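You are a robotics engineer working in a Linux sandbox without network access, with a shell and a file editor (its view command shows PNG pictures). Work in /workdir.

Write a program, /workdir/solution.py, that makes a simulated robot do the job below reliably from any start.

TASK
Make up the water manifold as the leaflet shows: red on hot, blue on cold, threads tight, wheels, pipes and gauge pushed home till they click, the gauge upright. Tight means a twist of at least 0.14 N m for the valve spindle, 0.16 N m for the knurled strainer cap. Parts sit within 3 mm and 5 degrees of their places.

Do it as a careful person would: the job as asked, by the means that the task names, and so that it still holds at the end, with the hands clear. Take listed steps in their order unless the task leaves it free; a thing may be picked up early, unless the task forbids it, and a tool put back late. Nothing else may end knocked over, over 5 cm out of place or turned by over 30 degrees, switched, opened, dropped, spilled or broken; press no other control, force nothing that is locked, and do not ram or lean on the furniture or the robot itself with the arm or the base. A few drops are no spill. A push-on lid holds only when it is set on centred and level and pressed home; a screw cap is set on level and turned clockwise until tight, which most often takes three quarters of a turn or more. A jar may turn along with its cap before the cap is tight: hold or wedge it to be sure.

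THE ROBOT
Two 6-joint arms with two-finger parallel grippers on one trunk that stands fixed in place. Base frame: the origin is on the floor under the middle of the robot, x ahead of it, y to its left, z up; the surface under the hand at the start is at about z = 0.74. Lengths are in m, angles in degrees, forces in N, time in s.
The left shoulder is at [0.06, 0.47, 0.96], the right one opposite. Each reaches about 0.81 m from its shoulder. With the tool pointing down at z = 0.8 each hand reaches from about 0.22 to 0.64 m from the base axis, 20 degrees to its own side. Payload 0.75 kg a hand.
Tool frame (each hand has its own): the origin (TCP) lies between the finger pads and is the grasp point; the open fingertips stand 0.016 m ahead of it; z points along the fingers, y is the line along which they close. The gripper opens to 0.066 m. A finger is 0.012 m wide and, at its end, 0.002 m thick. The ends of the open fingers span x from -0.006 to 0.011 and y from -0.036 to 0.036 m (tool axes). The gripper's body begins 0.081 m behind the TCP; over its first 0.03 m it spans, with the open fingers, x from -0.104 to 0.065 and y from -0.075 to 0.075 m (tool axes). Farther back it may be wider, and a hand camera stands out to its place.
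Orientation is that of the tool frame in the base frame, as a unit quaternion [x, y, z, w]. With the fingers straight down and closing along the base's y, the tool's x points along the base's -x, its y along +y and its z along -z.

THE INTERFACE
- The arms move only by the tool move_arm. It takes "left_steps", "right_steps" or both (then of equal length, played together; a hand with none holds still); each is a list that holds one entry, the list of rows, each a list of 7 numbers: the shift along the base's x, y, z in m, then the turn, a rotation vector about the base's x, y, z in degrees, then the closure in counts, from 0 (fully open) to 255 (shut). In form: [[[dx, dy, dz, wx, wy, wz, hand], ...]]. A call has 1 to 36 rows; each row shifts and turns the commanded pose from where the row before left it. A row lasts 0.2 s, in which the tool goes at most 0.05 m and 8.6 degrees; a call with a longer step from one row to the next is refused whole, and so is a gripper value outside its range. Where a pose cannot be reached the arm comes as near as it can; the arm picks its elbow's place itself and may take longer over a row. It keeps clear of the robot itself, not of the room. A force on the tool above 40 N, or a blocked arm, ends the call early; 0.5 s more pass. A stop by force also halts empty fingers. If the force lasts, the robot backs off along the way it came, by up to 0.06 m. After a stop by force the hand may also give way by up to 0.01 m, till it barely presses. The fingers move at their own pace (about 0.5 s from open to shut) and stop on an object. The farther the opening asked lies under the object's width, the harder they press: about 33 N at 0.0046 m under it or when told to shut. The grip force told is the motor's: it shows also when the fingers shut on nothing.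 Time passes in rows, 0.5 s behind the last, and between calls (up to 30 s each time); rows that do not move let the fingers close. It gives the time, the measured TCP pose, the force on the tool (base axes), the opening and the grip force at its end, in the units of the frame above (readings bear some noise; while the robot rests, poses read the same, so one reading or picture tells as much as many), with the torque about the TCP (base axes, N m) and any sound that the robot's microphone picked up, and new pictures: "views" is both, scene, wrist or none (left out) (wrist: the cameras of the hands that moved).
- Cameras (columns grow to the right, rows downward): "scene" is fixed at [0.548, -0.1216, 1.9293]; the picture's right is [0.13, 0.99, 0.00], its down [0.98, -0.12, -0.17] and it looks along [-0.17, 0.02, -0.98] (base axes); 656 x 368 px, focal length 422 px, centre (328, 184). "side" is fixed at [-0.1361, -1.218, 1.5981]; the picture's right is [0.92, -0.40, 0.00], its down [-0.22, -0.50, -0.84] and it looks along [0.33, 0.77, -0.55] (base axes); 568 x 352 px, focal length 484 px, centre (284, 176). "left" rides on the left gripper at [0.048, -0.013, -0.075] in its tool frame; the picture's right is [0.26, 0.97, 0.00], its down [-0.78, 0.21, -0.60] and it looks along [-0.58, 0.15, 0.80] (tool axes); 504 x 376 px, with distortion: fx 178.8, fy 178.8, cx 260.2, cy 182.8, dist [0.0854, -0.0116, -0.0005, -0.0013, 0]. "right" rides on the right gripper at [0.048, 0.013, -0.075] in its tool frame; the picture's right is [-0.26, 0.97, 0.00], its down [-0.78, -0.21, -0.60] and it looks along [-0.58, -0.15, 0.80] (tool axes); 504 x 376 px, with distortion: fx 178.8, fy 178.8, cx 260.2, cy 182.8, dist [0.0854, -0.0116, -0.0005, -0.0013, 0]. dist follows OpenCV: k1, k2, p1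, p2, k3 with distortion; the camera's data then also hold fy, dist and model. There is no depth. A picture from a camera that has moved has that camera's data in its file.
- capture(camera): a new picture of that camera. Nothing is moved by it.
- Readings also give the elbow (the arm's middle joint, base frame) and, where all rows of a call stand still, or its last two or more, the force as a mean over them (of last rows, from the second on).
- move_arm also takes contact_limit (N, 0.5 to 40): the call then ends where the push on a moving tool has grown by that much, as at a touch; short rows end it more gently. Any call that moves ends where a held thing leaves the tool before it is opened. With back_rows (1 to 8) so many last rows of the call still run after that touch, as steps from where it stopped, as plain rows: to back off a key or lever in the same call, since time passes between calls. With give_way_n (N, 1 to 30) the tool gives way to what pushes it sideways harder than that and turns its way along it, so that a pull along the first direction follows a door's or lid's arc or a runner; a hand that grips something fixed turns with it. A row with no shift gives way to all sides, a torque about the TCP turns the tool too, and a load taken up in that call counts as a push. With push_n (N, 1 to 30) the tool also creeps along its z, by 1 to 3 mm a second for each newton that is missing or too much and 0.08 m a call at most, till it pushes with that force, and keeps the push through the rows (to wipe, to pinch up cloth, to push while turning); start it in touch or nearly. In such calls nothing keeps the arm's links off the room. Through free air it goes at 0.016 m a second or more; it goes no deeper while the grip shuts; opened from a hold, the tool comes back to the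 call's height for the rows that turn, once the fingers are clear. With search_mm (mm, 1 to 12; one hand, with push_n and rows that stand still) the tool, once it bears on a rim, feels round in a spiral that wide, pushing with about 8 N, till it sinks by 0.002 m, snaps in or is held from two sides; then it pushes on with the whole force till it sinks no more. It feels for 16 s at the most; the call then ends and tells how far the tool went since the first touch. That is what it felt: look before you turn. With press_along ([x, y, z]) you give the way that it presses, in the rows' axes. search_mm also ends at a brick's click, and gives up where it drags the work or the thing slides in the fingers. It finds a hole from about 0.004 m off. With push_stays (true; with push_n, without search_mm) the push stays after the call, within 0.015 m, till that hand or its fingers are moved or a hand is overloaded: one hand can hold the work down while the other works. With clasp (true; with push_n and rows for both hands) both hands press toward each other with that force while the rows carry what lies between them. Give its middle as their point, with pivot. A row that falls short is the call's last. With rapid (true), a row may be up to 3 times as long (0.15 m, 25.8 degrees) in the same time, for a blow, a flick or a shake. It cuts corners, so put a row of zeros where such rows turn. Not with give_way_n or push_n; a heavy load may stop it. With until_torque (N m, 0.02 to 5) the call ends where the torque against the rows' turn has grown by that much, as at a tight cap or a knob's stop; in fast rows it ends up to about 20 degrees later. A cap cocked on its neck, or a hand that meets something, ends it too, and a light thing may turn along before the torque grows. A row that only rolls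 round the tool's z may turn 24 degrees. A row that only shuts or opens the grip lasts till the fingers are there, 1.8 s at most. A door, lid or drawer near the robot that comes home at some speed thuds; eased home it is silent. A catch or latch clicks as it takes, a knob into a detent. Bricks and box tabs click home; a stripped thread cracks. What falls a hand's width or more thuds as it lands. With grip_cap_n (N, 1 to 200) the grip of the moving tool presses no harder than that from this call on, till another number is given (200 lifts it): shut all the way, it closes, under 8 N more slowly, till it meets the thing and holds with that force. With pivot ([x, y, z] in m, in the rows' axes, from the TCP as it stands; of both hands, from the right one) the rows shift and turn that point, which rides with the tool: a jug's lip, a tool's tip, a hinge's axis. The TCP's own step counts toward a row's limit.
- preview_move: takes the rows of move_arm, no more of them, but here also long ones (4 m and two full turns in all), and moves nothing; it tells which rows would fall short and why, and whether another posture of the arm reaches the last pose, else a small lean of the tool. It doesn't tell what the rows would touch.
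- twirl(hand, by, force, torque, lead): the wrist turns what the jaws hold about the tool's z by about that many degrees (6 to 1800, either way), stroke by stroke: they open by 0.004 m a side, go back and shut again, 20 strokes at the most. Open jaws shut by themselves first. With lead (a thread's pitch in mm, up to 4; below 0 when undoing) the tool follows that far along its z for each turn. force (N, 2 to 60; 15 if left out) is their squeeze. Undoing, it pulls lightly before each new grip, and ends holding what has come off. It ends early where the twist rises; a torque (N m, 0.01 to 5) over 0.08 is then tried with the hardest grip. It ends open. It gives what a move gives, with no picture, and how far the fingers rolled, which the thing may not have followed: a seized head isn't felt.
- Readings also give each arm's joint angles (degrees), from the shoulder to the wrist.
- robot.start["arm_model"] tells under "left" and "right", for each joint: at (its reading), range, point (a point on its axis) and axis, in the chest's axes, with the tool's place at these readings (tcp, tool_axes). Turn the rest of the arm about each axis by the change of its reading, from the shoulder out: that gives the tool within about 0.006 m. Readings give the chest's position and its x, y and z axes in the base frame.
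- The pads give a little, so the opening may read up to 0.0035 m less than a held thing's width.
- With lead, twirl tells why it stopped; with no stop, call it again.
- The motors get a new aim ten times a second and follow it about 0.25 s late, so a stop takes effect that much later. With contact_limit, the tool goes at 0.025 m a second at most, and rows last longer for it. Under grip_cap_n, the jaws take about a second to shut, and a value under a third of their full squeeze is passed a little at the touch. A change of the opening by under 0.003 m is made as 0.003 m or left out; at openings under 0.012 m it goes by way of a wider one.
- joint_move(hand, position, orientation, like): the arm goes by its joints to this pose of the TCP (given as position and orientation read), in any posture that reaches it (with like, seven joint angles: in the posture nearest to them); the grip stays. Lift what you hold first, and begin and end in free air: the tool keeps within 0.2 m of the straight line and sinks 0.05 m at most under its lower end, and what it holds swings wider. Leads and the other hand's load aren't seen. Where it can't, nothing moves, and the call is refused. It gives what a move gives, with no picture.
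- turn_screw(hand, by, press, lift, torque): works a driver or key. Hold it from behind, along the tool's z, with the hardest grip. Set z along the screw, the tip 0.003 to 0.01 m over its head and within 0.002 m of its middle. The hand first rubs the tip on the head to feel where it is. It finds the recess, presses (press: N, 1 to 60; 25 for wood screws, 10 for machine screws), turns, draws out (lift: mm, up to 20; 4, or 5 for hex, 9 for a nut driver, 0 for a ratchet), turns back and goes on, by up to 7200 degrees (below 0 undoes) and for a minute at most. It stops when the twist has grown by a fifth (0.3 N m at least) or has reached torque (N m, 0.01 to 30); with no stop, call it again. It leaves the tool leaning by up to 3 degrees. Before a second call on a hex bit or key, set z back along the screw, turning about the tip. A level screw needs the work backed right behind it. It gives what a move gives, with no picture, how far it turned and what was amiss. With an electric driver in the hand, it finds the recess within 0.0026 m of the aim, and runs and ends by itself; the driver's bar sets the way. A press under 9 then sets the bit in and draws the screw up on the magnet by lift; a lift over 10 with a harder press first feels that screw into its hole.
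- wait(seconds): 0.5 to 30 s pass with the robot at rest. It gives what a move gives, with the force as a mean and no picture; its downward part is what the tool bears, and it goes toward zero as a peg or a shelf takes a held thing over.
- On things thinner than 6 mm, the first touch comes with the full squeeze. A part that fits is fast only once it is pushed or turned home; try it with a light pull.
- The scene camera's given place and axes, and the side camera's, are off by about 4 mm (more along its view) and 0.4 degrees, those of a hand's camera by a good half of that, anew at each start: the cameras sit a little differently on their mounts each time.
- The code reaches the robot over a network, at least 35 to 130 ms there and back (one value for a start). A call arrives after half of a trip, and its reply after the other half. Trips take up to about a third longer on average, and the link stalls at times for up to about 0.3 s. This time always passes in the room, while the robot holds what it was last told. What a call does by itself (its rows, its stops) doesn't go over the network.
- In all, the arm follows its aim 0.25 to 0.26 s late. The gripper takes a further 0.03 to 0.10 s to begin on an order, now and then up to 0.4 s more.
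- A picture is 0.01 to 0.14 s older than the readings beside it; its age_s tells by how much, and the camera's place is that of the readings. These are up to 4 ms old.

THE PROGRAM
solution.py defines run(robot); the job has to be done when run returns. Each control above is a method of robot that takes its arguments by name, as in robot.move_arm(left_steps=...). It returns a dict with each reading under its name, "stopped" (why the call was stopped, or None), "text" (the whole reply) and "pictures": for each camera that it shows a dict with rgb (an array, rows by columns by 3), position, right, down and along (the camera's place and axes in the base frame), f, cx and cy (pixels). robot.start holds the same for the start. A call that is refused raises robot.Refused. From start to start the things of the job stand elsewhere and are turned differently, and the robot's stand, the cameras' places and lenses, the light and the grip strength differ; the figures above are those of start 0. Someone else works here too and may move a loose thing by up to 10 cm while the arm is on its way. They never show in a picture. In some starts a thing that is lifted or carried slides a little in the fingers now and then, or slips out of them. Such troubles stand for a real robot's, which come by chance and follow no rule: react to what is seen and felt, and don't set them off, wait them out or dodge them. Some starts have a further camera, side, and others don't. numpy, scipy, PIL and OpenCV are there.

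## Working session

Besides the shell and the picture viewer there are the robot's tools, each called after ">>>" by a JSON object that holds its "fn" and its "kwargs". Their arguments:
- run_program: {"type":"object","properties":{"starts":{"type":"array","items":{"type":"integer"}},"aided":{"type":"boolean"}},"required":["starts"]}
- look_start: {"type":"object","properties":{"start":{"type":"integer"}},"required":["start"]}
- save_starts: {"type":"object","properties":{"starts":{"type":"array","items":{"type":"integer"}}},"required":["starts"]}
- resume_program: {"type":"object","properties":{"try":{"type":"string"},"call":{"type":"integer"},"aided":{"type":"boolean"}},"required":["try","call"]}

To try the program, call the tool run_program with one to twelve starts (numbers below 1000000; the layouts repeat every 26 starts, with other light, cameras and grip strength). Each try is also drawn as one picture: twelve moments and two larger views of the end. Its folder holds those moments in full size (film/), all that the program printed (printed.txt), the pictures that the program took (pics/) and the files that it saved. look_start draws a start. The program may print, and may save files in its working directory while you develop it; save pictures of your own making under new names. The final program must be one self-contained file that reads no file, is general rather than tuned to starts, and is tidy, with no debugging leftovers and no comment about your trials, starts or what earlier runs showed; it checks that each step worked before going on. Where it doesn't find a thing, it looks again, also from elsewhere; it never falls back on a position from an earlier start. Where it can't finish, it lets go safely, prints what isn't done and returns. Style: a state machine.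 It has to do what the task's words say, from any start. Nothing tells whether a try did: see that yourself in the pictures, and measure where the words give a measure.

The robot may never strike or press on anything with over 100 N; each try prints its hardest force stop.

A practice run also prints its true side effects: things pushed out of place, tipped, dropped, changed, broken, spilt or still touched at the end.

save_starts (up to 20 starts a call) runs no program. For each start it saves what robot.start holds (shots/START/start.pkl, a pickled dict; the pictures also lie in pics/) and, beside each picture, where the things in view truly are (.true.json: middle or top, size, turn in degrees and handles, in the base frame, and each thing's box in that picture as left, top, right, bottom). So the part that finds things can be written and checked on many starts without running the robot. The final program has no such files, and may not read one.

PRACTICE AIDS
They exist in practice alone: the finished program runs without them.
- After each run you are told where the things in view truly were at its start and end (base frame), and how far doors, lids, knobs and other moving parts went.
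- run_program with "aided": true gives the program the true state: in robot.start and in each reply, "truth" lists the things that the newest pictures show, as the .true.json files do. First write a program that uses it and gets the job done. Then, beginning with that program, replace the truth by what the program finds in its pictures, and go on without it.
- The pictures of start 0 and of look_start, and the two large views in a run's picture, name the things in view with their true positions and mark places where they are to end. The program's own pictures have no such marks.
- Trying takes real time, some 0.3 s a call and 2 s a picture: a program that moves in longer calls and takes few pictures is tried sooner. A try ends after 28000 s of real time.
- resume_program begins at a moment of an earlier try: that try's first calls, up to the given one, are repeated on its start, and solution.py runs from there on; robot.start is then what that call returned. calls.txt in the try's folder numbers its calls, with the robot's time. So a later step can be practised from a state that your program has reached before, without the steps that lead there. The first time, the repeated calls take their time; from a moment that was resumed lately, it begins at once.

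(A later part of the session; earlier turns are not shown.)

```bash
cd /workdir; cat src/m8_hands.py; cat exp/full.py dev/harness.py
```

```text
# ---------------------------------------------------------------- handling

TURNING_GRIP = {SPINDLES: 16, CAPS: 18, GAUGES: 200}
TIGHT_TWIST = 0.25
FLATS, CAMMED = 23.9 * MM, 1.2 * MM


class Held:
    """A part between an arm's fingers."""

    def __init__(self, arm, kind, pose):
        self.arm, self.kind, self.width = arm, kind, arm.opening
        self.place = self.gripped = squared(arm.tool.inv() @ pose)
        self.stood, self.tumbled = pose.axis[2] > 0.9, is_tumbled(kind, pose)
        self.seen = False
        self.troubles = 0

    @property
    def pose(self):
        return self.arm.tool @ self.place

    @property
    def gone(self):
        return self.arm.opening < 0.5 * self.width

    def tool_for(self, pose):
        return pose @ self.place.inv()


class Hands:
    """The two arms with their cameras. One works while the other stays parked."""

    def __init__(self, robot):
        self.robot = robot
        self.arms = {side: Arm(robot, side) for side in SIDES}
        self.arm = self.held = self.bench = None
        self.scene_error = Pose()

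    def overhead(self):
        picture = self.robot.capture(camera='scene')['pictures']['scene']
        return View(picture, self.scene_error @ given_pose(picture))

    def look(self):
        picture = self.robot.capture(camera=self.arm.side)['pictures'][self.arm.side]
        view = self.bench.calibration.view(self.arm, picture)
        view.carried = [(self.held.kind.shape, self.held.pose)] if self.held else []
        return view

    @property
    def load(self):
        return self.held.place.apply(self.held.kind.shape.corners) if self.held else np.zeros((0, 3))

    def travel(self, side, q, opening=None):
        if self.arm and self.arm.side != side:
            self.park()
        arm = self.arm = self.arms[side]
        if q is None:
            raise Trouble(f'a pose is out of the reach of the {side} arm')
        if opening is not None and opening < arm.opening - 1 * MM:
            arm.grip(opening)
        for station in route(side, arm.q + arm.offset, q, Terrain(self.bench.things()), arm.opening, self.load):
            arm.swing(station - arm.offset)
        if opening is not None and opening > arm.opening + 1 * MM:
            arm.grip(opening)

    def park(self):
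        if self.arm:
            self.travel(self.arm.side, parking(self.arm.side))
            self.arm = None

    def view_of(self, target, slant, used):
        """A close view of the target from a place other than the used ones, to which it is added."""
        handicaps = {side: 1.5 * (arm is not self.arm) for side, arm in self.arms.items()
                     if arm is self.arm or not self.held}
        plan = plan_view(target, slant, Terrain(self.bench.things()), handicaps, used, self.load)
        if not plan:
            return None
        self.travel(plan.side, plan.q, None if self.held else MAX_OPENING)
        view = self.look()
        used.append(view.pose.p)
        return view

    def rise(self, height):
        arm = self.arm
        goal = arm.tool.shifted(way_back(arm.tool) * height)
        if arm.solve(goal) is None:
            goal = forward(arm.side, arm.q + arm.offset - np.array([0, height / 0.5, 0, 0, 0, 0]))
        arm.go(goal)

    def seize(self, kind, pose, tool, width):
        """Comes down on a part and shuts the fingers on it."""
        arm = self.arm
        arm.arrive(tool, way_back(tool))
        arm.grip(0, grip_cap_n=kind.squeeze)
        if abs(arm.opening - width) > 4.5 * MM:
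            raise Trouble(f'the fingers did not close on the {kind.name} as they should')
        self.held = Held(arm, kind, pose)

    def release(self):
        """Stops pressing, opens the fingers and lifts them clear."""
        arm, self.held = self.arm, None
        arm.relax()
        arm.grip(widened(arm.opening, 12 * MM))
        self.rise(0.05)

    def check_hold(self):
        """Looks how the part lies in the fingers now. Where they hide it, it is taken to lie as before."""
        held, view = self.held, self.look()
        if held.gone:
            raise Trouble(f'the {held.kind.name} has slipped out of the fingers')
        fit = find_held(view, held.kind, held.pose, self.bench.assembly())
        held.seen = fit.score > 0.3
        if held.seen:
            pose, gripped = fit.pose, self.arm.tool @ held.gripped
            if held.stood and norm(pose.p - gripped.p) < 4.5 * MM:
                pose = steadied(pose, gripped, held.kind.shape, view.pose.p)
            held.place = self.arm.tool.inv() @ pose
        return view

    def align(self, job):
        """The job's seat, and the tool pose that puts the held part straight onto its mouth."""
        held, view = self.held, self.check_hold()
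        if not held.seen:
            raise Trouble(f'the {held.kind.name} is not seen in the fingers')
        others = self.bench.assembly(job)[1:] + [(held.kind.shape, held.pose)]
        seat = self.bench.calibration.locate(view, others) @ job.seat
        return seat, held.tool_for(Pose(seat.p, shortest_turn(held.pose.axis, seat.axis) @ held.pose.R))

    def sink(self, mouth, axis, depth, least, most):
        """Presses the held part in from the tool pose at its mouth, harder only while it does not yield."""
        arm, force, clicks = self.arm, least, self.arm.clicks
        reached = (mouth.p - arm.tool.p) @ axis
        while reached < depth and force <= most and arm.clicks == clicks:
            arm.press([mouth.shifted(-axis * (reached + 1.5 * MM))] * 2, -axis * force, self.held.place.p)
            before, reached = reached, (mouth.p - arm.tool.p) @ axis
            force += 3 * (reached - before < 1.5 * MM)
        return reached

    def offer(self, job, nudge):
        """Sets the held part lightly into its seat from just above, this far off where the picture puts it."""
        seat, mouth = self.align(job)
        across = unit(np.cross(seat.axis, np.cross(mouth.R[:, 1], seat.axis)))
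        mouth = mouth.shifted(np.c_[np.cross(across, seat.axis), across] @ nudge)
        self.arm.go(mouth.shifted(seat.axis * 3 * MM), step=0.008)
        self.arm.follow([mouth.shifted(seat.axis * height * MM) for height in (2, 0, -1.5)], gain=0)
        self.sink(mouth, seat.axis, job.kind.entry + 1 * MM, 2, 11)

    def straddle(self, job, spans):
        """Sets the open fingers round a seated part, ready to turn it; gives the strokes' plan and centre."""
        collar, bench = Z * COLLAR[job.kind], self.bench
        centre = (bench.manifold @ job.pose).apply(collar)
        plan = plan_strokes(centre, job.kind.waist.width + 1.5 * MM, Terrain(bench.things(job)), spans)
        if not plan:
            raise Trouble(f'there is no room to turn the {job.name}')
        above = stroke_tools(centre + Z * 0.04, plan.start, plan.lean, plan.roll)
        self.travel(plan.side, inverse(plan.side, above, plan.q), plan.opening)
        centre = (bench.calibration.locate(self.look(), bench.assembly()[1:]) @ job.pose).apply(collar)
        self.arm.arrive(stroke_tools(centre, plan.start, plan.lean, plan.roll), Z)
        return plan, centre

    def stroke(self, kind, plan, centre):
        """Grips and turns along the planned arc till the part resists; gives the angle and whether it did."""
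        arm, angle = self.arm, 0.0
        arm.grip(0, grip_cap_n=TURNING_GRIP[kind])
        if abs(arm.opening - kind.waist.width) > 4.5 * MM:
            raise Trouble(f'the fingers did not close on the {kind.name} as they should')
        narrowest = arm.opening
        cornered = kind is SPINDLES and narrowest > FLATS + 0.5 * MM
        count = int(np.ceil(abs(plan.span) / ((16 if cornered else 31) * DEG)))
        for angles in np.linspace(0, plan.span, 4 * count + 1)[1:].reshape(count, 4):
            arm.press(list(stroke_tools(centre, plan.start - angles, plan.lean, plan.roll)), -3 * Z, pad_point())
            angle, narrowest = angles[-1], min(narrowest, arm.opening)
            twist = -arm.torque @ arm.tool.axis / np.cos(plan.lean)
            if twist > TIGHT_TWIST or (kind is SPINDLES and arm.opening - narrowest > CAMMED):
                return angle, True
        return angle, False

    def unwind(self, plan, centre, angle):
        """Takes the open fingers back to where the arc begins."""
        angles = np.linspace(angle, 0, int(abs(angle) / (7.5 * DEG)) + 2)[1:]
        self.arm.follow(list(stroke_tools(centre, plan.start - np.r_[angles, 0], plan.lean, plan.roll)))
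import os
os.environ['OMP_NUM_THREADS']=os.environ['OPENBLAS_NUM_THREADS']='1'
from harness import *
def run(robot): drive(robot,stop=lambda F:F.mishaps>8)
"""Development wrapper: logs, records and checkpoints the state machine."""
import pickle, time, sys, os, io, builtins
import lib
from truthy import *
np.set_printoptions(precision=1,suppress=True,linewidth=200)
KINDS=[SPINDLES,*WHEELS.values(),STRAINERS,CAPS,GAUGES,*PIPES.values()]
SHAPES=[MANIFOLD,BOARD,CRADLE,SPINDLE,WHEEL,STRAINER,CAP,GAUGE,PIPE]
def kind_of(t):
    n=t['name']; c=n.split()[0]
    return SPINDLES if 'spindle' in n else WHEELS[c] if 'wheel' in n else PIPES[c] if 'pipe' in n else STRAINERS if 'mesh' in n else CAPS if 'cap' in n else GAUGES if 'gauge' in n else None
KNOWN=('t:','left_','right_','chest','left joints','right joints','stops so far','truth')
class Rec:
    def __init__(s,robot,n=0): s._r=robot; s.start=robot.start; s.Refused=robot.Refused; s.n=n; s.truth=[]; s.t=0
    def __getattr__(s,name):
        def call(**k):
            try: r=getattr(s._r,name)(**k)
            except s.Refused as e: log('  refused',name,str(e)[:150]); raise
            s.n+=1; s.t=r.get('t',s.t)
            if name=='capture': s.truth=r.get('truth') or []
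            ex=[l[:200] for l in r['text'].split('\n') if not l.startswith(KNOWN)] if name!='capture' else []
            if ex or r.get('stopped'): log('  !',s.n,name,r.get('stopped') or '',*ex)
            return r
        return call
class P(pickle.Pickler):
    def persistent_id(s,o):
        if isinstance(o,Rec): return 'robot'
        for i,k in enumerate(KINDS+SHAPES):
            if o is k: return i
class U(pickle.Unpickler):
    robot=None
    def persistent_load(s,i): return s.robot if i=='robot' else (KINDS+SHAPES)[i]
def dump(o,f):
    with open(f,'wb') as h: P(h).dump(o)
def load(f,robot=None):
    u=U(open(f,'rb')); u.robot=robot; return u.load()
LOG=None
def log(*a):
    global LOG
    LOG=LOG or open('log.txt','w'); builtins.print(*a,file=LOG,flush=True)
def say(*a): log('>>',*a); builtins.print(*a,flush=True) if 'done' not in str(a[0])[-5:] else None
def wrapm(owner,name,after):
    f=getattr(owner,name)
    def g(*a,**k):
        r=f(*a,**k); after(r,*a,**k); return r
    g.__name__=name; setattr(owner,name,g)
def install(F):
    R=F.robot; lib.print=say; os.makedirs('dv',exist_ok=True)
    def near(kind,p):
        ts=[t for t in R.truth if kind_of(t) is kind]
        return min(ts,key=lambda t:norm(np.array(t['centre'])-p)) if ts else None
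    def err(kind,pose):
        m=pose.apply(kind.shape.middle); t=near(kind,m)
        return '' if not t else 'err %s tilt %d yaw %d'%((m-t['centre'])*1000,t['tilt'],t['yaw'])
    def keep(v,h):
        b=h.bench; d=dict(v.__dict__); d.pop('image'); d['rgb']=cv2.imencode('.png',v.rgb)[1]
        dump(dict(view=d,truth=R.truth,state=F.statename,job=F.job,held=h.held and (h.held.kind,h.held.pose),bench=b and {k:x for k,x in b.__dict__.items() if k!='calibration'},manifold=b and b.manifold),'dv/v%04d.pkl'%R.n)
    wrapm(Hands,'look',keep); wrapm(Hands,'overhead',keep)
    wrapm(Calibration,'sight',lambda r,c,v:log('  sight',R.n,v.source[0],r and (round(r.score,2),r.count)))
    wrapm(Calibration,'locate',lambda r,c,v,o:log('  locate',R.n,'FAIL' if r is c.manifold else (r.apply(c.manifold.local(v.tool.p))-v.tool.p)*1000))
    wrapm(Search,'parts',lambda r,s,*a:log('  parts',R.n,*['%s%s%.2f%s'%(p.kind.name.split()[-1][:2],'*' if p.sure else '',p.score,'' if not R.truth else (lambda t:'?' if not t or norm(p.middle-t['centre'])>.012 else 'F' if angle_between(p.pose.axis,truth_pose(t).axis)>.3 else '')(near(p.kind,p.middle))) for p in r]))
    wrapm(lib,'find_held',lambda r,v,k,e,o:log('  held',R.n,'%.2f'%r.score,r.count,v.tool.R.T@(r.pose.p-e.p)*1000,v.tool.R.T@to_vector(r.pose.R@e.R.T)/DEG,err(k,r.pose)))
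    wrapm(lib,'find_seated',lambda r,v,j,m,o:log('  seated',R.n,'%.2f'%r.score,r.count,r.pose and (m@j.seat).local(r.pose.p)*1000,r.pose and err(j.kind,r.pose)))
    wrapm(lib,'read_dial',lambda r,v,p:log('  dial',R.n,r and round(heading(r.R[:,0])/DEG,1),err(GAUGES,p)))
    wrapm(Hands,'align',lambda r,h,j:log('  in seat',r[0].local(h.held.pose.p)*1000,'tilt %.1f'%(angle_between(r[0].axis,h.held.pose.axis)/DEG)))
    wrapm(Hands,'seize',lambda r,h,k,p,t,w:log('  seize',R.n,'open %.1f'%(h.arm.opening*1000),(h.arm.tool.p-t.p)*1000,err(k,p)))
    wrapm(Hands,'sink',lambda r,h,*a:log('  sink',R.n,'%.1f'%(r*1000),*TRACE) or TRACE.clear())
    wrapm(Hands,'stroke',lambda r,h,*a:log('  stroke',R.n,round(r[0]/DEG),r[1],*TRACE) or TRACE.clear())
    TRACE=[]
    def pressed(r,a,path,f,p):
        d=(a.tool.p-path[-1].p)*1000
        TRACE.append('F%.0f:%.1f/%.0f'%(norm(f),a.tool.p@unit(f)*1000%100,-np.array(a.reply[a.side+'_ft_force'])@unit(f)) if len(path)==2 else '%.1f/%.2f/%.1f'%(a.opening*1000,-a.torque@a.tool.axis,norm(d)))
    wrapm(Arm,'press',pressed)
    def brief(c):
        return 'none' if not c else '%s %.1f q%s'%(c.side,c.cost,np.round(c.q/DEG).astype(int))
    def fetched(c,b,parts,f,d=True):
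        t=c and c.part.pose@c.grasp
        log('  fetch',parts[0].kind.name if parts else 'nothing',brief(c),*(() if not c else ('direct' if c.direct else 'lay',(b.manifold.local(c.part.middle)*1000).round(),'tilt%.0f w%.0f skew%.0f lean%.0f'%(angle_between(c.part.pose.axis,Z)/DEG,c.width*1000,90-angle_between(c.grasp.R[:,1],Z)/DEG,angle_between(t.axis,-Z)/DEG))))
    wrapm(lib,'plan_shove',lambda c,*a:c and log('  fetch','shove',brief(c),(c.move[:2]*1000).round(),'to',(F.bench.manifold.local(c.end.middle)*1000).round()))
    wrapm(lib,'plan_laying',lambda c,*a:c and F.statename=='lay' and log('  fetch','laying',brief(c),'tip',a[7:],'tilt%.0f'%(angle_between(c.pose.axis,Z)/DEG)))
    wrapm(lib,'plan_fetch',fetched)
    wrapm(lib,'plan_strokes',lambda c,*a:log('  strokes',brief(c),c and (round(c.lean/DEG),round(c.span/DEG))))
def drive(robot,checkpoint=None,stop=None,patch=None):
    if checkpoint:
        R=Rec(robot); F,name,R.n=load(checkpoint,R); state=getattr(F,name)
    else:
        R=Rec(robot); F=Fitter(R); state=F.set_up
    install(F); t0=time.time()
    if patch: state=patch(F) or state
    while state:
        F.statename=state.__name__
        if F.statename not in ('scout',): dump((F,F.statename,R.n),'dv/s%04d_%s.pkl'%(R.n,F.statename))
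        log('[%d t%.0f real%.0f cpu%.0f]'%(R.n,R.t,time.time()-t0,time.process_time()),F.statename,F.job.name if F.job else '')
        if stop and stop(F): break
        state=F.step(state)
    say('undone',[j.name for j in F.bench.jobs if not j.done],'calls',R.n,'real %.0f'%(time.time()-t0),'cpu %.0f'%time.process_time())
    return F
```

```bash
cd /workdir; cat src/m9_states.py
```

```text
# ---------------------------------------------------------------- the state machine

MOST_EFFORT, MOST_RESCUES, MOST_SHOVES = 20, 10, 30
AWKWARD = 9
NUDGES = np.array([[0, 0], [0, 0], [1.5, 0], [-1.5, 0], [0, 0], [0, 1.5], [0, -1.5], [3, 0], [-3, 0],
                   [1.5, 1.5], [-1.5, -1.5], [1.5, -1.5], [-1.5, 1.5]]) * MM
SWEEP = lattice([0.33, 0.47, 0.62], np.arange(-0.58, 0.5, 0.15), [TABLE_Z + 0.015])


class Fitter:
    """Each state is a method that does one step, checks it and gives the next state."""

    def __init__(self, robot):
        self.robot, self.hands = robot, Hands(robot)
        self.bench = self.job = self.fitting = self.plan = self.part = self.awkward = self.mouth = self.failed = None
        self.upset = False
        self.last_place = STAGE
        self.unswept = []
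        self.mishaps = self.shoves = 0
        self.rescues = Counter()

    def run(self):
        state = self.set_up
        while state:
            state = self.step(state)
        undone = [job.name for job in self.bench.jobs if not job.done] if self.bench else ['the manifold was not found']
        print('Not done: ' + ', '.join(undone) if undone else 'The manifold is made up.')

    def step(self, state):
        try:
            return state()
        except (Trouble, self.robot.Refused) as trouble:
            print(f'{state.__name__}: {trouble}')
            self.failed, self.mishaps = state, self.mishaps + 1
            return self.recover if self.mishaps < 40 else self.finish if state != self.finish else None

    # Getting to know the bench

    def set_up(self):
        hands = self.hands
        for arm in hands.arms.values():
            arm.swing(parking(arm.side))
        view = hands.overhead()
        manifold = find_manifold(view)
        if not manifold:
            raise Trouble('the manifold is not in the overhead picture')
        self.bench = hands.bench = Bench(Calibration(hands.arms, manifold))
        self.bench.leaflet = find_leaflet(view, manifold)
        return self.calibrate

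    def calibrate(self):
        hands, calibration = self.hands, self.bench.calibration
        for side in SIDES:
            postures_left = calibration_postures(side, calibration.manifold, Terrain(self.bench.things()), 12)
            while postures_left and calibration.seen_count(side) < 7:
                hands.travel(side, postures_left.pop(0), MAX_OPENING)
                calibration.sight(hands.look())
            if calibration.seen_count(side) < 3:
                raise Trouble(f'the {side} camera does not make out the manifold')
        hands.scene_error = calibration.manifold @ calibration.first.inv()
        return self.survey

    def survey(self):
        """Takes stock from overhead."""
        hands, bench = self.hands, self.bench
        hands.park()
        view = hands.overhead()
        bench.board = bench.board or find_board(view, bench.manifold)
        bench.note(Search(view, bench).parts(bench.wanted(), 0.15, self.upset))
        self.unswept = sorted(SWEEP, key=lambda place: norm(place - self.last_place))
        return self.scout

    def observe(self, view):
        """Brings the loose parts up to date with what a hand's camera shows."""
        bench, search = self.bench, Search(view, self.bench)
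        found = search.parts(bench.wanted(), 0.25, self.upset)
        bench.loose = [part for part in bench.loose if not (part.sure and search.plain(part))]
        bench.note(found)

    def scout(self):
        """Looks closely at the likeliest places, then at all others, till every part is surely found."""
        bench, missing = self.bench, self.bench.missing()
        leads = [part for part in bench.loose if not part.sure
                 and len(part.looked_from) < (2 if part.kind in missing else part.score > 0.45)]
        if leads:
            lead = max(leads, key=lambda part: part.score - 0.2 * len(part.looked_from))
            view = self.hands.view_of(lead.middle, 25, lead.looked_from)
            if not view:
                bench.loose.remove(lead)
        elif missing and self.unswept:
            view = self.hands.view_of(self.unswept.pop(0), 20, [])
        else:
            bench.loose = [part for part in bench.loose if part.sure]
            bench.rack = bench.rack or [(CRADLE, Pose([*part.pose.p[:2], TABLE_Z + 14 * MM], part.pose.R))
                                        for part in bench.loose if part.kind.shape is PIPE]
            return self.choose
        if view:
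            self.observe(view)
        return self.scout

    # Fetching a part

    def choose(self):
        """Takes up the leaflet's next step and plans how to fetch a part for it.

        A part that later steps would shut in is fetched first, and laid ready if it is not yet due.
        """
        bench = self.bench
        jobs = [job for job in bench.jobs if not job.done and job.effort < MOST_EFFORT]
        job = self.job = next((job for job in jobs if not job.after or job.after.done), None)
        if not job:
            return self.finish
        if job.pose:
            return self.inspect
        for kind, first in {later.kind: later for later in reversed(jobs) if not later.pose}.items():
            for part in bench.candidates(kind):
                if self.rescues[kind] < MOST_RESCUES and gets_shut_in(bench, part):
                    self.rescues[kind] += 1
                    if self.plan_for(first, [part]):
                        return self.close_in
        job.effort += 1
        if self.plan_for(job, bench.candidates(job.kind)):
            return self.close_in
        print(f'choose: no {job.kind.name} can be taken')
        job.effort += 3
        bench.loose = [part for part in bench.loose if part.kind is not job.kind]
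        self.upset = True
        return self.survey

    def plan_for(self, job, parts):
        """Plans to fetch one of the parts for the job or, where all lie awkwardly, a pipe to shove one with."""
        bench, due = self.bench, job is self.job
        if due and job.kind is GAUGES:
            self.orient_gauge()
        self.fitting, self.awkward = self.fitting_costs(job), None
        self.plan = plan_fetch(bench, parts, self.fitting, due)
        for part in parts:
            if self.plan.cost > AWKWARD + 6 and self.shoves < MOST_SHOVES and pick_cost(part, bench.things(part)) > AWKWARD:
                pipes = [pipe for kind in PIPES.values() for pipe in bench.candidates(kind) if pipe is not part]
                costs = stick_costs(bench, part)
                plan = plan_fetch(bench, pipes, costs) if min(map(np.min, costs.values())) < 40 else None
                if plan:
                    self.plan, self.fitting, self.awkward = plan, costs, part
                    break
        return self.plan

    def fitting_costs(self, job):
        terrain = Terrain(self.bench.things())
        return {side: fitting_costs(side, job, self.bench.manifold, terrain) for side in SIDES}

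    def orient_gauge(self):
        for part in self.bench.loose:
            used = []
            while part.kind is GAUGES and not is_tumbled(GAUGES, part.pose) and len(used) < 3:
                view = self.hands.view_of(part.pose.apply(Z * 45 * MM), 10, used)
                if not view:
                    break
                seen = Search(view, self.bench).refine(GAUGES, part.pose, 6 * MM, [0])
                dial = read_dial(view, seen.pose) if seen.sure else None
                if dial:
                    part.pose = dial
                if dial or not seen.sure:
                    break

    def close_in(self):
        """Brings the hand over the chosen part and sees that it lies as planned."""
        hands, bench, plan = self.hands, self.bench, self.plan
        planned, self.last_place = plan.part, plan.part.middle
        hands.travel(plan.side, plan.q, plan.opening)
        self.observe(hands.look())
        self.part = bench.lying_near(planned, 8 * MM)
        if self.part and angle_between(self.part.pose.axis, planned.pose.axis) > 12 * DEG:
            self.part = None
        bench.loose = [part for part in bench.loose if part.sure or part is self.part]
        if not self.part:
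            print(f'close_in: the {planned.kind.name} is not where it was')
            return self.survey if bench.missing() else self.choose
        tool = self.as_planned(self.part.pose) @ plan.grasp
        if (Terrain(bench.things(self.part)).slack(tool, plan.opening) < LEAST_SLACK - 1.6 * MM).any():
            return self.choose
        self.part.failed_grips.append(tool.R)
        hands.arm.go(tool.shifted(way_back(tool) * 0.025))
        return self.pick

    def as_planned(self, pose):
        """The part's pose with the spin about its axis that the plan reckoned with."""
        planned = self.plan.part.pose
        return Pose(pose.p, shortest_turn(planned.axis, pose.axis) @ planned.R)

    def pick(self):
        hands, plan, part = self.hands, self.plan, self.part
        near = Search(hands.look(), self.bench).refine(part.kind, part.pose, 3 * MM, [0])
        seen = near.pose if near.score > 0.3 else part.pose
        pose = self.as_planned(seen)
        self.bench.loose.remove(part)
        self.bench.loose.append(Part(part.kind, seen, part.score, False, part.failed_grips))
        hands.seize(part.kind, seen if len(part.kind.spins) > 1 else pose, pose @ plan.grasp, plan.width)
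        hands.rise(0.04)
        hands.check_hold()
        self.bench.loose.pop()
        if not plan.direct or not hands.held.seen:
            return self.lay
        return self.shove if self.awkward else self.insert

    def shove(self):
        """Shoves the part that lies awkwardly along the bench, with the held pipe as a stick, till it lies well."""
        hands, bench, held = self.hands, self.bench, self.hands.held
        part = self.awkward = bench.lying_near(self.awkward, 0.06)
        plan = None
        if part and self.shoves < MOST_SHOVES and pick_cost(part, bench.things(part)) > AWKWARD - 3:
            terrain = Terrain(bench.things(part))
            plan = plan_shove(held.arm.side, held.place, shoves(part, terrain), terrain, Terrain(bench.things()))
        self.shoves += 1
        if not plan:
            self.fitting = self.fitting_costs(next(job for job in bench.jobs if job.kind is held.kind and not job.pose))
            return self.lay
        hands.travel(plan.side, plan.q)
        near = Search(hands.check_hold(), bench).refine(part.kind, part.pose, 4 * MM, [0])
        tool = held.tool_for(plan.start.shifted((near.middle - part.middle) * (near.score > 0.4)))
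        held.arm.go(tool.shifted(Z * 0.015))
        held.arm.arrive(tool, Z, 2 * MM)
        bench.loose.remove(part)
        bench.loose.append(plan.end)
        way = [plan.move * t for t in np.linspace(0, 1, 13)[1:]] + [0.9 * plan.move + Z * h for h in (0, 0.015, 0.035)]
        held.arm.follow([tool.shifted(shift) for shift in way], gain=0)
        self.awkward, used = plan.end, []
        while len(used) < 3 and plan.end in bench.loose:
            view = hands.view_of(plan.end.middle, 15, used)
            if not view:
                break
            self.observe(view)
        return self.shove

    def lay(self):
        """Sets the held part down where it can be taken with a better grip."""
        hands, bench, held = self.hands, self.bench, self.hands.held
        kind, terrain = held.kind, Terrain(bench.forecast(held.kind))
        staging, plan = staging_poses(kind, terrain, self.fitting, held.tumbled), Choice()
        for tip in (0, 8, -8, 20, -20, 40, -40, 70, -70):
            if plan.cost > (tip / 8) ** 2 + 20:
                plan = cheapest([plan, plan_laying(held.arm.side, kind, held.place, held.width, terrain, self.fitting,
                                                   staging, tip)])
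        if not plan:
            raise Trouble(f'there is no place to lay the {kind.name}')
        hands.travel(plan.side, plan.q)
        hands.check_hold()
        tool = held.tool_for(plan.let_go)
        held.arm.go(tool.shifted(way_back(tool) * 0.015))
        held.arm.arrive(tool.shifted(Z * 2 * MM), Z, 2 * MM)
        held.arm.press([tool] * 2, -1.5 * Z, pad_point())
        bench.loose.append(Part(kind, plan.pose, 1.0, False))
        hands.release()
        self.last_place = plan.pose.p
        return self.scout

    # Fitting it

    def insert(self):
        """Brings the held part over its seat and sets it in as deep as it goes without a thread or a click."""
        hands, bench, job, held = self.hands, self.bench, self.job, self.hands.held
        arm, kind = held.arm, job.kind
        cost, q = seating_costs(arm.side, job, bench.manifold, Terrain(bench.things()), held.place.inv()[None])
        cost = cost[0] + spin_costs(kind)
        if not np.isfinite(cost.min()):
            return self.lay
        hands.travel(arm.side, q[0, cost.argmin()])
        for height in (12, 5):
            seat, mouth = hands.align(job)
            arm.go(mouth.shifted(seat.axis * height * MM), step=0.008)
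        clicks = arm.clicks
        for nudge in NUDGES:
            hands.offer(job, nudge)
            for harder in (True, False):
                seat, self.mouth = hands.align(job)
                inside = seat.inv() @ held.pose
                depth = -inside.p[2] if norm(inside.p[:2]) < 6 * MM else 0
                job.locked = kind.fixing == 'click' and arm.clicks > clicks
                if job.locked or depth > kind.entry - 2 * MM:
                    job.pose = job.at(depth, heading(inside.R[:, 0]))
                    return self.push if kind.fixing == 'click' else self.let_go
                if not harder or depth < 3 * MM:
                    break
                hands.sink(self.mouth, seat.axis, kind.entry + 1 * MM, 8, 20)
            arm.go(arm.tool.shifted(seat.axis * (5 * MM - inside.p[2])), step=0.005)
        raise Trouble(f'the {job.name} does not go in')

    def let_go(self):
        self.hands.release()
        return self.screw if self.job.kind.fixing == 'thread' else self.inspect

    def push(self):
        """Presses the part home, till it clicks if it is one that does."""
        hands, job = self.hands, self.job
        clicks, axis = hands.arm.clicks, (self.bench.manifold @ job.seat).axis
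        try:
            if not job.locked:
                hands.sink(self.mouth, axis, job.kind.home + 8 * MM, 5, 29 if job.kind.fixing else 14)
        finally:
            job.locked = job.locked or hands.arm.clicks > clicks
        if job.locked:
            job.pose = job.at(job.kind.home, heading((job.seat.inv() @ job.pose).R[:, 0]))
        return self.let_go

    def regrip(self):
        """Takes hold of a part that stands in its seat but is not home."""
        hands, bench, job = self.hands, self.bench, self.job
        part, terrain = Part(job.kind, bench.manifold @ job.pose, 1.0, True), Terrain(bench.things(job))
        plan = plan_direct(part, terrain, dict.fromkeys(SIDES, 0))
        if not plan:
            raise Trouble(f'there is no room to take hold of the {job.name}')
        hands.travel(plan.side, plan.q, plan.opening)
        manifold = bench.calibration.locate(hands.look(), bench.assembly()[1:])
        pose, seat = manifold @ job.pose, manifold @ job.seat
        tool = pose @ plan.grasp
        hands.arm.go(tool.shifted(way_back(tool) * 0.025))
        hands.seize(job.kind, pose, tool, plan.width)
        self.mouth = hands.arm.tool.shifted(seat.p - pose.p)
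        return self.push

    def screw(self):
        """Turns the part stroke by stroke till it has resisted in two grips running."""
        hands, job, kind = self.hands, self.job, self.job.kind
        plan, centre = hands.straddle(job, (180, 120, 60))
        depth = -(job.seat.inv() @ job.pose).p[2]
        turned, resisted = 0.0, 0
        while resisted < 2 and turned < 5 * 2 * np.pi:
            angle, tight = hands.stroke(kind, plan, centre)
            hands.arm.grip(plan.opening)
            turned, resisted = turned + angle, resisted + 1 if tight else 0
            sunk = np.clip(kind.home - depth, 0, PITCH * angle / (2 * np.pi))
            depth, centre = depth + sunk, centre - Z * sunk
            job.pose = job.at(depth)
            if resisted < 2:
                hands.unwind(plan, centre, angle)
        job.locked = resisted == 2
        hands.rise(0.045)
        return self.inspect

    def twist(self):
        """Turns the gauge in its seat till its dial stands upright."""
        hands, job = self.hands, self.job
        askew = wrap(heading(job.pose.R[:, 0]) - DIAL_UPRIGHT) / DEG
        plan, centre = hands.straddle(job, [np.clip(askew + 3 * np.sign(askew), -90, 90)])
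        arm = hands.arm
        arm.grip(0, grip_cap_n=200)
        angles = np.linspace(0, plan.span, int(abs(plan.span) / (4 * DEG)) + 2)[1:]
        arm.press(list(stroke_tools(centre, plan.start - angles, plan.lean, plan.roll)), -3 * Z, pad_point())
        hands.release()
        return self.inspect

    def inspect(self):
        """Looks whether the part stands home in its seat."""
        hands, bench, job, kind = self.hands, self.bench, self.job, self.job.kind
        job.effort += 2
        used, pose = [], None
        while not pose and len(used) < 3:
            target = (bench.manifold @ job.pose).apply(kind.waist.centre)
            view = hands.view_of(target, 25 if kind is GAUGES else 55, used)
            if not view:
                break
            manifold = bench.calibration.locate(view, bench.assembly()[1:])
            others = [(shape, manifold @ bench.manifold.inv() @ at) for shape, at in bench.assembly(job)]
            fit = find_seated(view, job, manifold, others)
            if fit.score > 0.4:
                pose = read_dial(view, fit.pose) if kind is GAUGES else fit.pose
        if not pose:
            print(f'inspect: the {job.name} is not in its seat')
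            job.pose, job.locked, self.upset = None, False, True
            return self.survey
        inside = (manifold @ job.seat).inv() @ pose
        depth, spin = -inside.p[2], heading(inside.R[:, 0])
        job.pose = job.at(depth, spin)
        if job.effort >= MOST_EFFORT:
            return self.choose
        if (kind.fixing and not job.locked) or depth < kind.home - (5 if kind.shape is PIPE else 3) * MM:
            job.locked = False
            return self.screw if kind.fixing == 'thread' else self.regrip
        if kind is GAUGES and abs(wrap(spin - DIAL_UPRIGHT)) > 2.5 * DEG:
            return self.twist
        job.pose, job.done = job.at(kind.home, spin), True
        print(f'{job.name}: done')
        return self.choose

    # When a step fails, and at the end

    def recover(self):
        """Gets the hand free after a failed step and decides where to take the work up again."""
        hands, job, held = self.hands, self.job, self.hands.held
        if not self.bench:
            return self.set_up
        if held and not held.gone and not job.pose and held.troubles < 4:
            held.troubles += 1
            seat = self.bench.manifold @ job.seat
            inside = seat.local(held.pose.p)
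            if norm(inside[:2]) < 8 * MM and inside[2] < 10 * MM:
                hands.arm.go(hands.arm.tool.shifted(seat.axis * (15 * MM - inside[2])), step=0.005)
            else:
                hands.rise(0.02)
            return self.insert if self.failed == self.insert and held.troubles == 1 else self.lay
        if hands.arm:
            self.last_place, self.upset = hands.arm.tool.p, True
            hands.release()
        if min(map(self.bench.calibration.seen_count, SIDES)) < 3:
            return self.calibrate
        return self.inspect if job and job.pose and not job.done else self.survey

    def finish(self):
        if self.hands.held:
            self.hands.release()
        self.hands.park()


def run(robot):
    Fitter(robot).run()
```

```bash
cd /workdir; ls runs | tail -20; tail -3 runs/029_start24/log.txt; grep -c capture runs/029_start24/calls.txt; wc -l runs/029_start24/calls.txt; for r in runs/029_*; do echo $r $(tail -1 $r/log.txt | cut -c1-200); done; du -sh runs; df -h /workdir | tail -1; cat dev/replay.py dev/lg.py dev/truthy.py dev/ed.py
```

```text
021_start0
022_start0
023_start0
024_start0
025_start0
026_start1
026_start3
027_start1
027_start3
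027_start4
027_start6
028_start1
029_start0
029_start10
029_start15
029_start16
029_start18
029_start21
029_start24
029_start25
[1236 t1688 real1963 cpu118] choose blue pipe 4
[1236 t1688 real1964 cpu118] finish blue pipe 4
>> undone [] calls 1237 real 1966 cpu 118
183
1237 runs/029_start24/calls.txt
runs/029_start0 >> undone ['gauge', 'red pipe 2', 'red pipe 1', 'blue pipe 3', 'blue pipe 4'] calls 1346 real 2481 cpu 344
runs/029_start10 >> undone ['spindle 2', 'spindle 4', 'red wheel 2', 'blue wheel 4'] calls 2322 real 4348 cpu 635
runs/029_start15 >> undone ['red wheel 1'] calls 1295 real 2149 cpu 202
runs/029_start16 >> undone ['strainer', 'strainer cap'] calls 1625 real 3300 cpu 726
runs/029_start18 >> undone ['spindle 1', 'blue wheel 3', 'blue wheel 4', 'red wheel 2', 'red wheel 1', 'strainer', 'strainer cap', 'gauge', 'blue pipe 3', 'blue pipe 4', 'red pipe 2', 'red pipe 1'] calls 707 real 1317
runs/029_start21 >> undone ['spindle 1', 'blue wheel 4', 'blue wheel 3', 'red wheel 2', 'red wheel 1', 'strainer', 'strainer cap', 'gauge', 'blue pipe 4', 'blue pipe 3', 'red pipe 2', 'red pipe 1'] calls 597 real 1032
runs/029_start24 >> undone [] calls 1237 real 1966 cpu 118
runs/029_start25 >> undone [] calls 1259 real 2089 cpu 167
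1.8G	runs
/dev/vda        252G  3.6G   78G   5% /
from harness import *
from recs import crop,grid
import glob,re
def V(run,n):
    d=load(f'/workdir/runs/{run}/dv/v{n:04d}.pkl'); v=View.__new__(View); v.__dict__.update(d['view']); v.rgb=cv2.imdecode(v.rgb,1); v.image=v.rgb.astype(np.float32)
    v.__dict__.setdefault('carried',[]); v.truth,v.state,v.job,v.held,v.n,v.run=d['truth'],d['state'],d['job'],d['held'],n,run
    if d['bench']:
        B=Bench.__new__(Bench); B.__dict__.update(d['bench']); B.calibration=Calibration({},d['manifold']); v.bench=B
    return v
def numbers(run): return sorted(int(f[-8:-4]) for f in glob.glob(f'/workdir/runs/{run}/dv/v*.pkl'))
def S(run,n,name=None):
    f=sorted(glob.glob(f'/workdir/runs/{run}/dv/s{n:04d}_{name or "*"}.pkl'))[-1]; return load(f)[0]
def draw(v,items,p=None,half=.045,size=400,text=''):
    im,pr=crop(v,items[0][1].apply(items[0][0].middle) if p is None else p,half,size)
    for (sh,po),col in zip(items,[(0,255,0),(255,0,255),(0,255,255),(255,255,0)]*9):
        for u in pr(po.apply(v.outline(sh,po,[it for it in items if it[1] is not po])[:,:3])): cv2.circle(im,tuple(np.round(u*8).astype(int).tolist()),7,col,-1,cv2.LINE_AA,3)
    cv2.putText(im,text or '%s %d'%(v.run[-7:],v.n),(2,14),0,.45,(255,255,0)); return im
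def insertions(run):
    """lists of views from the grasp to the first view inside the seat"""
    cur=[]
    for n in numbers(run):
        v=V(run,n)
        if v.held and v.state in('pick','insert'):
            if v.state=='pick': cur=[]
            cur.append(v)
        else:
            if len(cur)>3 and cur[-1].state=='insert': yield cur
            cur=[]
"""lg.py RUN [from to] : compact log"""
import sys,re
run=sys.argv[1]; a,b=(int(sys.argv[2]),int(sys.argv[3])) if len(sys.argv)>3 else (0,10**9)
n=0; line=''; L=open(f'/workdir/runs/{run}/log.txt').read().split('\n')
for i,l in enumerate(L):
    m=re.match(r'\[(\d+) t(\d+) real(\d+) cpu(\d+)\] (\w+) ?(.*)',l)
    if m: n=int(m[1])
    if not a<=n<=b: continue
    w=l.split()
    if m:
        if m[5] in('choose','survey','recover'): print(line); line=''
        line+=' [%s %s]'%(m[1],m[5]) if m[5]!='scout' else '.'
    elif not w: continue
    elif w[0]=='fetch': line+=' '+re.sub(r' +',' ',re.sub(r'q\[.*?\]','',l[8:]))
    elif w[0]=='strokes': line+=' '+re.sub(r' +',' ',re.sub(r'q\[.*?\]','',l[10:]))
    elif w[0]=='held': line+=' h'+w[2][1:]
    elif w[0]=='in' : line+=re.sub(r' +',' ',l[9:l.index(']')+1]).replace('[ ','[').strip() if i+1<len(L) and L[i+1].split()[:1] in (['sink'],['!']) or L[i-3].split()[:1]==['sink'] else ''
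    elif w[0]=='sink': line+=' sink%s(%s)'%(w[2],w[-1].split(':')[0]+'/'+w[-1].split('/')[-1])
    elif w[0]=='stroke': line+=' T(%s)'%w[-1] if w[3]=='True' else '-'
    elif w[0]=='seated': line+=' seated '+w[2]+' '+(re.sub(r' +',' ',l[l.index('['):l.index(']')+1]) if '[' in l else '')
    elif w[0]=='dial': line+=' dial %s/%s'%(w[2],w[-1])
    elif w[0]=='locate' and 'FAIL' in l: line+=' NOLOC'
    elif w[0]=='!': line+=' snap' if l.strip().endswith('heard: snap') and len(w)==5 else ' !'+l[4:150]
    elif w[0]=='refused': line+=' refused'
    elif w[0]=='>>': line+=' OK' if l.endswith(': done') else ' >>'+l[3:130]
print(line)
from lib import *
def truth_pose(t):
    c=np.array(t['centre']); y=t['yaw']*DEG; h=t['size'][2]
    R=rot_z(y)@rot_x(t['tilt']*DEG)
    return Pose(c-R[:,2]*h/2,R)
SH={'spindle':SPINDLE,'wheel':WHEEL,'mesh':STRAINER,'cap':CAP,'gauge':GAUGE,'pipe':PIPE}
def shape_of(t): return next((s for k,s in SH.items() if k in t['name']),None)
def sub(f,a,b,n=1):
    f='/workdir/'+f; s=open(f).read(); assert s.count(a)>=1,(f,a); assert n==0 or s.count(a)==n,(f,a,s.count(a)); open(f,'w').write(s.replace(a,b))
def between(f,a,b,new):
    f='/workdir/'+f; s=open(f).read(); i=s.index(a); j=s.index(b,i) if b else len(s); open(f,'w').write(s[:i]+new+s[j:])
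M2,M3,M4,M5,M6,M7,M8,M9=['src/'+n+'.py' for n in 'm2_arm m3_shape m4_vision m5_parts m6_find m7_plan m8_hands m9_states'.split()]
```

```bash
cd /workdir; cat dev/tcase.py dev/tcase3.py; for s in 0 10 15 16 18 21; do echo "== $s"; grep -A1 '>>' runs/029_start$s/log.txt | grep '>>' | grep -v 'done$' | cut -c1-150 | head -8; done
```

```text
from replay import *
CASES=[('029_start15',73),('029_start15',85),('029_start10',102),('029_start18',63),('029_start18',107),('029_start18',668),('029_start21',89),('029_start21',550),('029_start24',84),('029_start25',94),('029_start16',107)]
if __name__=='__main__':
  for run,n in CASES:
    F=S(run,n,'choose'); B=F.bench
    print(run,n,'M',B.manifold.p*1000,'off',*[a.offset/DEG for a in F.hands.arms.values()])
    for p in B.loose:
        l=B.manifold.local(p.middle)*1000
        if l[0]>20 and -400<l[1]<60: print('   ',p.kind.name,l,'%.2f'%p.score,'yaw %.0f'%(heading(p.pose.axis)/DEG),'dist',[round(norm((p.middle-SHOULDER[s])[:2])*1000) for s in SIDES],gets_shut_in(B,p))
from tcase import *
import sys
rng=np.random.default_rng(0)
for run,n in [CASES[int(i)] for i in sys.argv[1:]]:
    F=S(run,n,'choose'); B=F.bench
    for p in list(B.loose):
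        l=B.manifold.local(p.middle)*1000
        if l[0]>20 and -400<l[1]<0:
            t0=time.time(); costs=stick_costs(B,p); pipes=[q for q in B.loose if q.kind.shape is PIPE]
            f=plan_fetch(B,pipes,costs); side=min(SIDES,key=lambda s:costs[s].min())
            print(run,n,p.kind.name,l,'yaw %.0f'%(heading(p.pose.axis)/DEG),'pick %.1f'%pick_cost(p,B.things(p)),[round(c.min(),1) for c in costs.values()],f and (f.side,f.cost,f.direct),'%.0fs'%(time.time()-t0))
            place=PIPES['red'].grips.grasps[0].inv()
            for it in range(6):
                t0=time.time(); T=Terrain(B.things(p)); c=plan_shove(side,place,shoves(p,T),T,Terrain(B.things()))
                if not c: print('    none %.0fs'%(time.time()-t0)); break
                t=c.start@place.inv(); p.pose=c.end.pose.turned(rot_z(rng.normal()*.2),c.end.middle).shifted(rng.normal(size=3)*[.003,.003,0]); pc=pick_cost(p,B.things(p))
                print('    %.0fs'%(time.time()-t0),c.side,'cost %.1f'%c.cost,'move',c.move*1000,'lean %.0f/%.0f'%(angle_between(t.axis,-Z)/DEG,angle_between(c.start.axis,Z)/DEG),'->',B.manifold.local(p.middle)*1000,'yaw %.0f'%(heading(p.pose.axis)/DEG),'ease %.1f pick %.1f'%(ease(p,T)*1000,pc),flush=True)
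                if pc<6: break
== 0
>> pick: the strainer is not between the fingers
>> pick: the strainer is not between the fingers
>> pick: the strainer is not between the fingers
>> pick: the strainer is not between the fingers
>> choose: no strainer can be taken
>> insert: the right arm stopped (right hand): the held thing left the tool; the commanded pose is now the measured one
>> close_in: the gauge is not where it was
>> close_in: the gauge is not where it was
== 10
>> choose: no spindle can be taken
>> choose: no spindle can be taken
>> choose: no spindle can be taken
>> choose: no spindle can be taken
>> choose: no spindle can be taken
>> choose: no spindle can be taken
>> insert: the right arm stopped (right hand): the held thing left the tool; the commanded pose is now the measured one
>> choose: no spindle can be taken
== 15
>> choose: no red wheel can be taken
>> choose: no red wheel can be taken
>> choose: no red wheel can be taken
>> choose: no red wheel can be taken
>> choose: no red wheel can be taken
>> choose: no red wheel can be taken
>> close_in: the strainer is not where it was
>> undone ['red wheel 1'] calls 1295 real 2149 cpu 202
== 16
>> pick: the red wheel is not between the fingers
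>> close_in: the strainer is not where it was
>> pick: the right arm stopped in row 4 (right hand): the held thing left the tool; the commanded pose is now the measured one
>> close_in: the strainer is not where it was
>> close_in: the strainer is not where it was
>> close_in: the strainer is not where it was
>> close_in: the strainer is not where it was
>> close_in: the strainer is not where it was
== 18
>> choose: no spindle can be taken
>> lay: the spindle is not seen in the fingers
>> lay: the spindle is not seen in the fingers
>> lay: the spindle is not seen in the fingers
>> lay: the spindle is not seen in the fingers
>> lay: the spindle is not seen in the fingers
>> lay: the spindle is not seen in the fingers
>> lay: the spindle is not seen in the fingers
== 21
>> close_in: the spindle is not where it was
>> pick: the spindle is not seen in the fingers
>> lay: the spindle is not seen in the fingers
>> lay: the spindle is not seen in the fingers
>> lay: the spindle is not seen in the fingers
>> lay: the spindle is not seen in the fingers
>> lay: the spindle is not seen in the fingers
>> lay: the spindle is not seen in the fingers
```

```bash
cd /workdir; ls shots | head -40; cat dev/tdet.py; ls runs/029_start24 runs/029_start24/film | head -40; cat runs/029_start24/printed.txt | tail -30
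```

```text
0
1
10
11
12
13
14
15
16
17
18
19
2
20
21
22
23
24
25
3
4
5
6
7
8
9
from recs import *
from truthy import *
import time
KINDS=[SPINDLES,*WHEELS.values(),STRAINERS,CAPS,GAUGES,*PIPES.values()]
def kind_of(t):
    n=t['name']; c=n.split()[0]
    return SPINDLES if 'spindle' in n else WHEELS[c] if 'wheel' in n else PIPES[c] if 'pipe' in n else STRAINERS if 'mesh' in n else CAPS if 'cap' in n else GAUGES if 'gauge' in n else None
def judge(found,tr,tol):
    hit=[];false=[];left=[t for t in tr if kind_of(t)]
    for p in found:
        m=[t for t in left if kind_of(t) is p.kind and norm(p.middle-t['centre'])<tol]
        if m: left.remove(m[0]); hit.append((p,m[0]))
        else: false.append(p)
    return hit,false,left
def scene_bench(s):
    pic=start(s)['pictures']['scene']; v=View(pic,given_pose(pic)); M0=find_manifold(v); d=truth(s)
    P=[t['centre'] for t in d if 'pipe' in t['name']]; M=Pose([P[0][0]+0.1775,min(p[1] for p in P)-0.0815,0.74])
    v.pose=M@M0.inv()@v.pose; B=Bench(Calibration({},M)); B.board=find_board(v,M); B.leaflet=find_leaflet(v,M); return v,B,d
if __name__=='__main__':
    for s in range(26):
        t0=time.time(); v,B,d=scene_bench(s); M=B.manifold; t1=time.time()
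        found=Search(v,B).parts(KINDS,0.15); hit,false,left=judge(found,d,0.012)
        L=B.leaflet[0] if B.leaflet else None
        print(s,'%.1f %.1f'%(t1-t0,time.time()-t1),'board',None if not B.board else (M.local(B.board.p)[:2]*1000).round(),'leaf',L and (round(np.degrees(heading(L[1].R[:,0]))),"%.2f %.2f"%(L[0].solids[0].z1,L[1].apply(Y*.21)[0]-M.p[0])),'worst',sorted('%.2f%s'%(p.score,p.kind.name[:3]) for p,t in hit)[:3],'false',len(false),['%.2f%s'%(p.score,p.kind.name[:3]) for p in false][:4],'miss',[t['name'][-7:] for t in left])
runs/029_start24:
calls.txt
dv
film
film.png
log.txt
pics
printed.txt
solution.py

runs/029_start24/film:
00_0s.png
01_54s.png
02_103s.png
03_176s.png
04_274s.png
05_421s.png
06_642s.png
07_769s.png
08_947s.png
09_1168s.png
10_1436s.png
11_1690s.png
close_in: the spindle is not where it was
close_in: the strainer is not where it was
```

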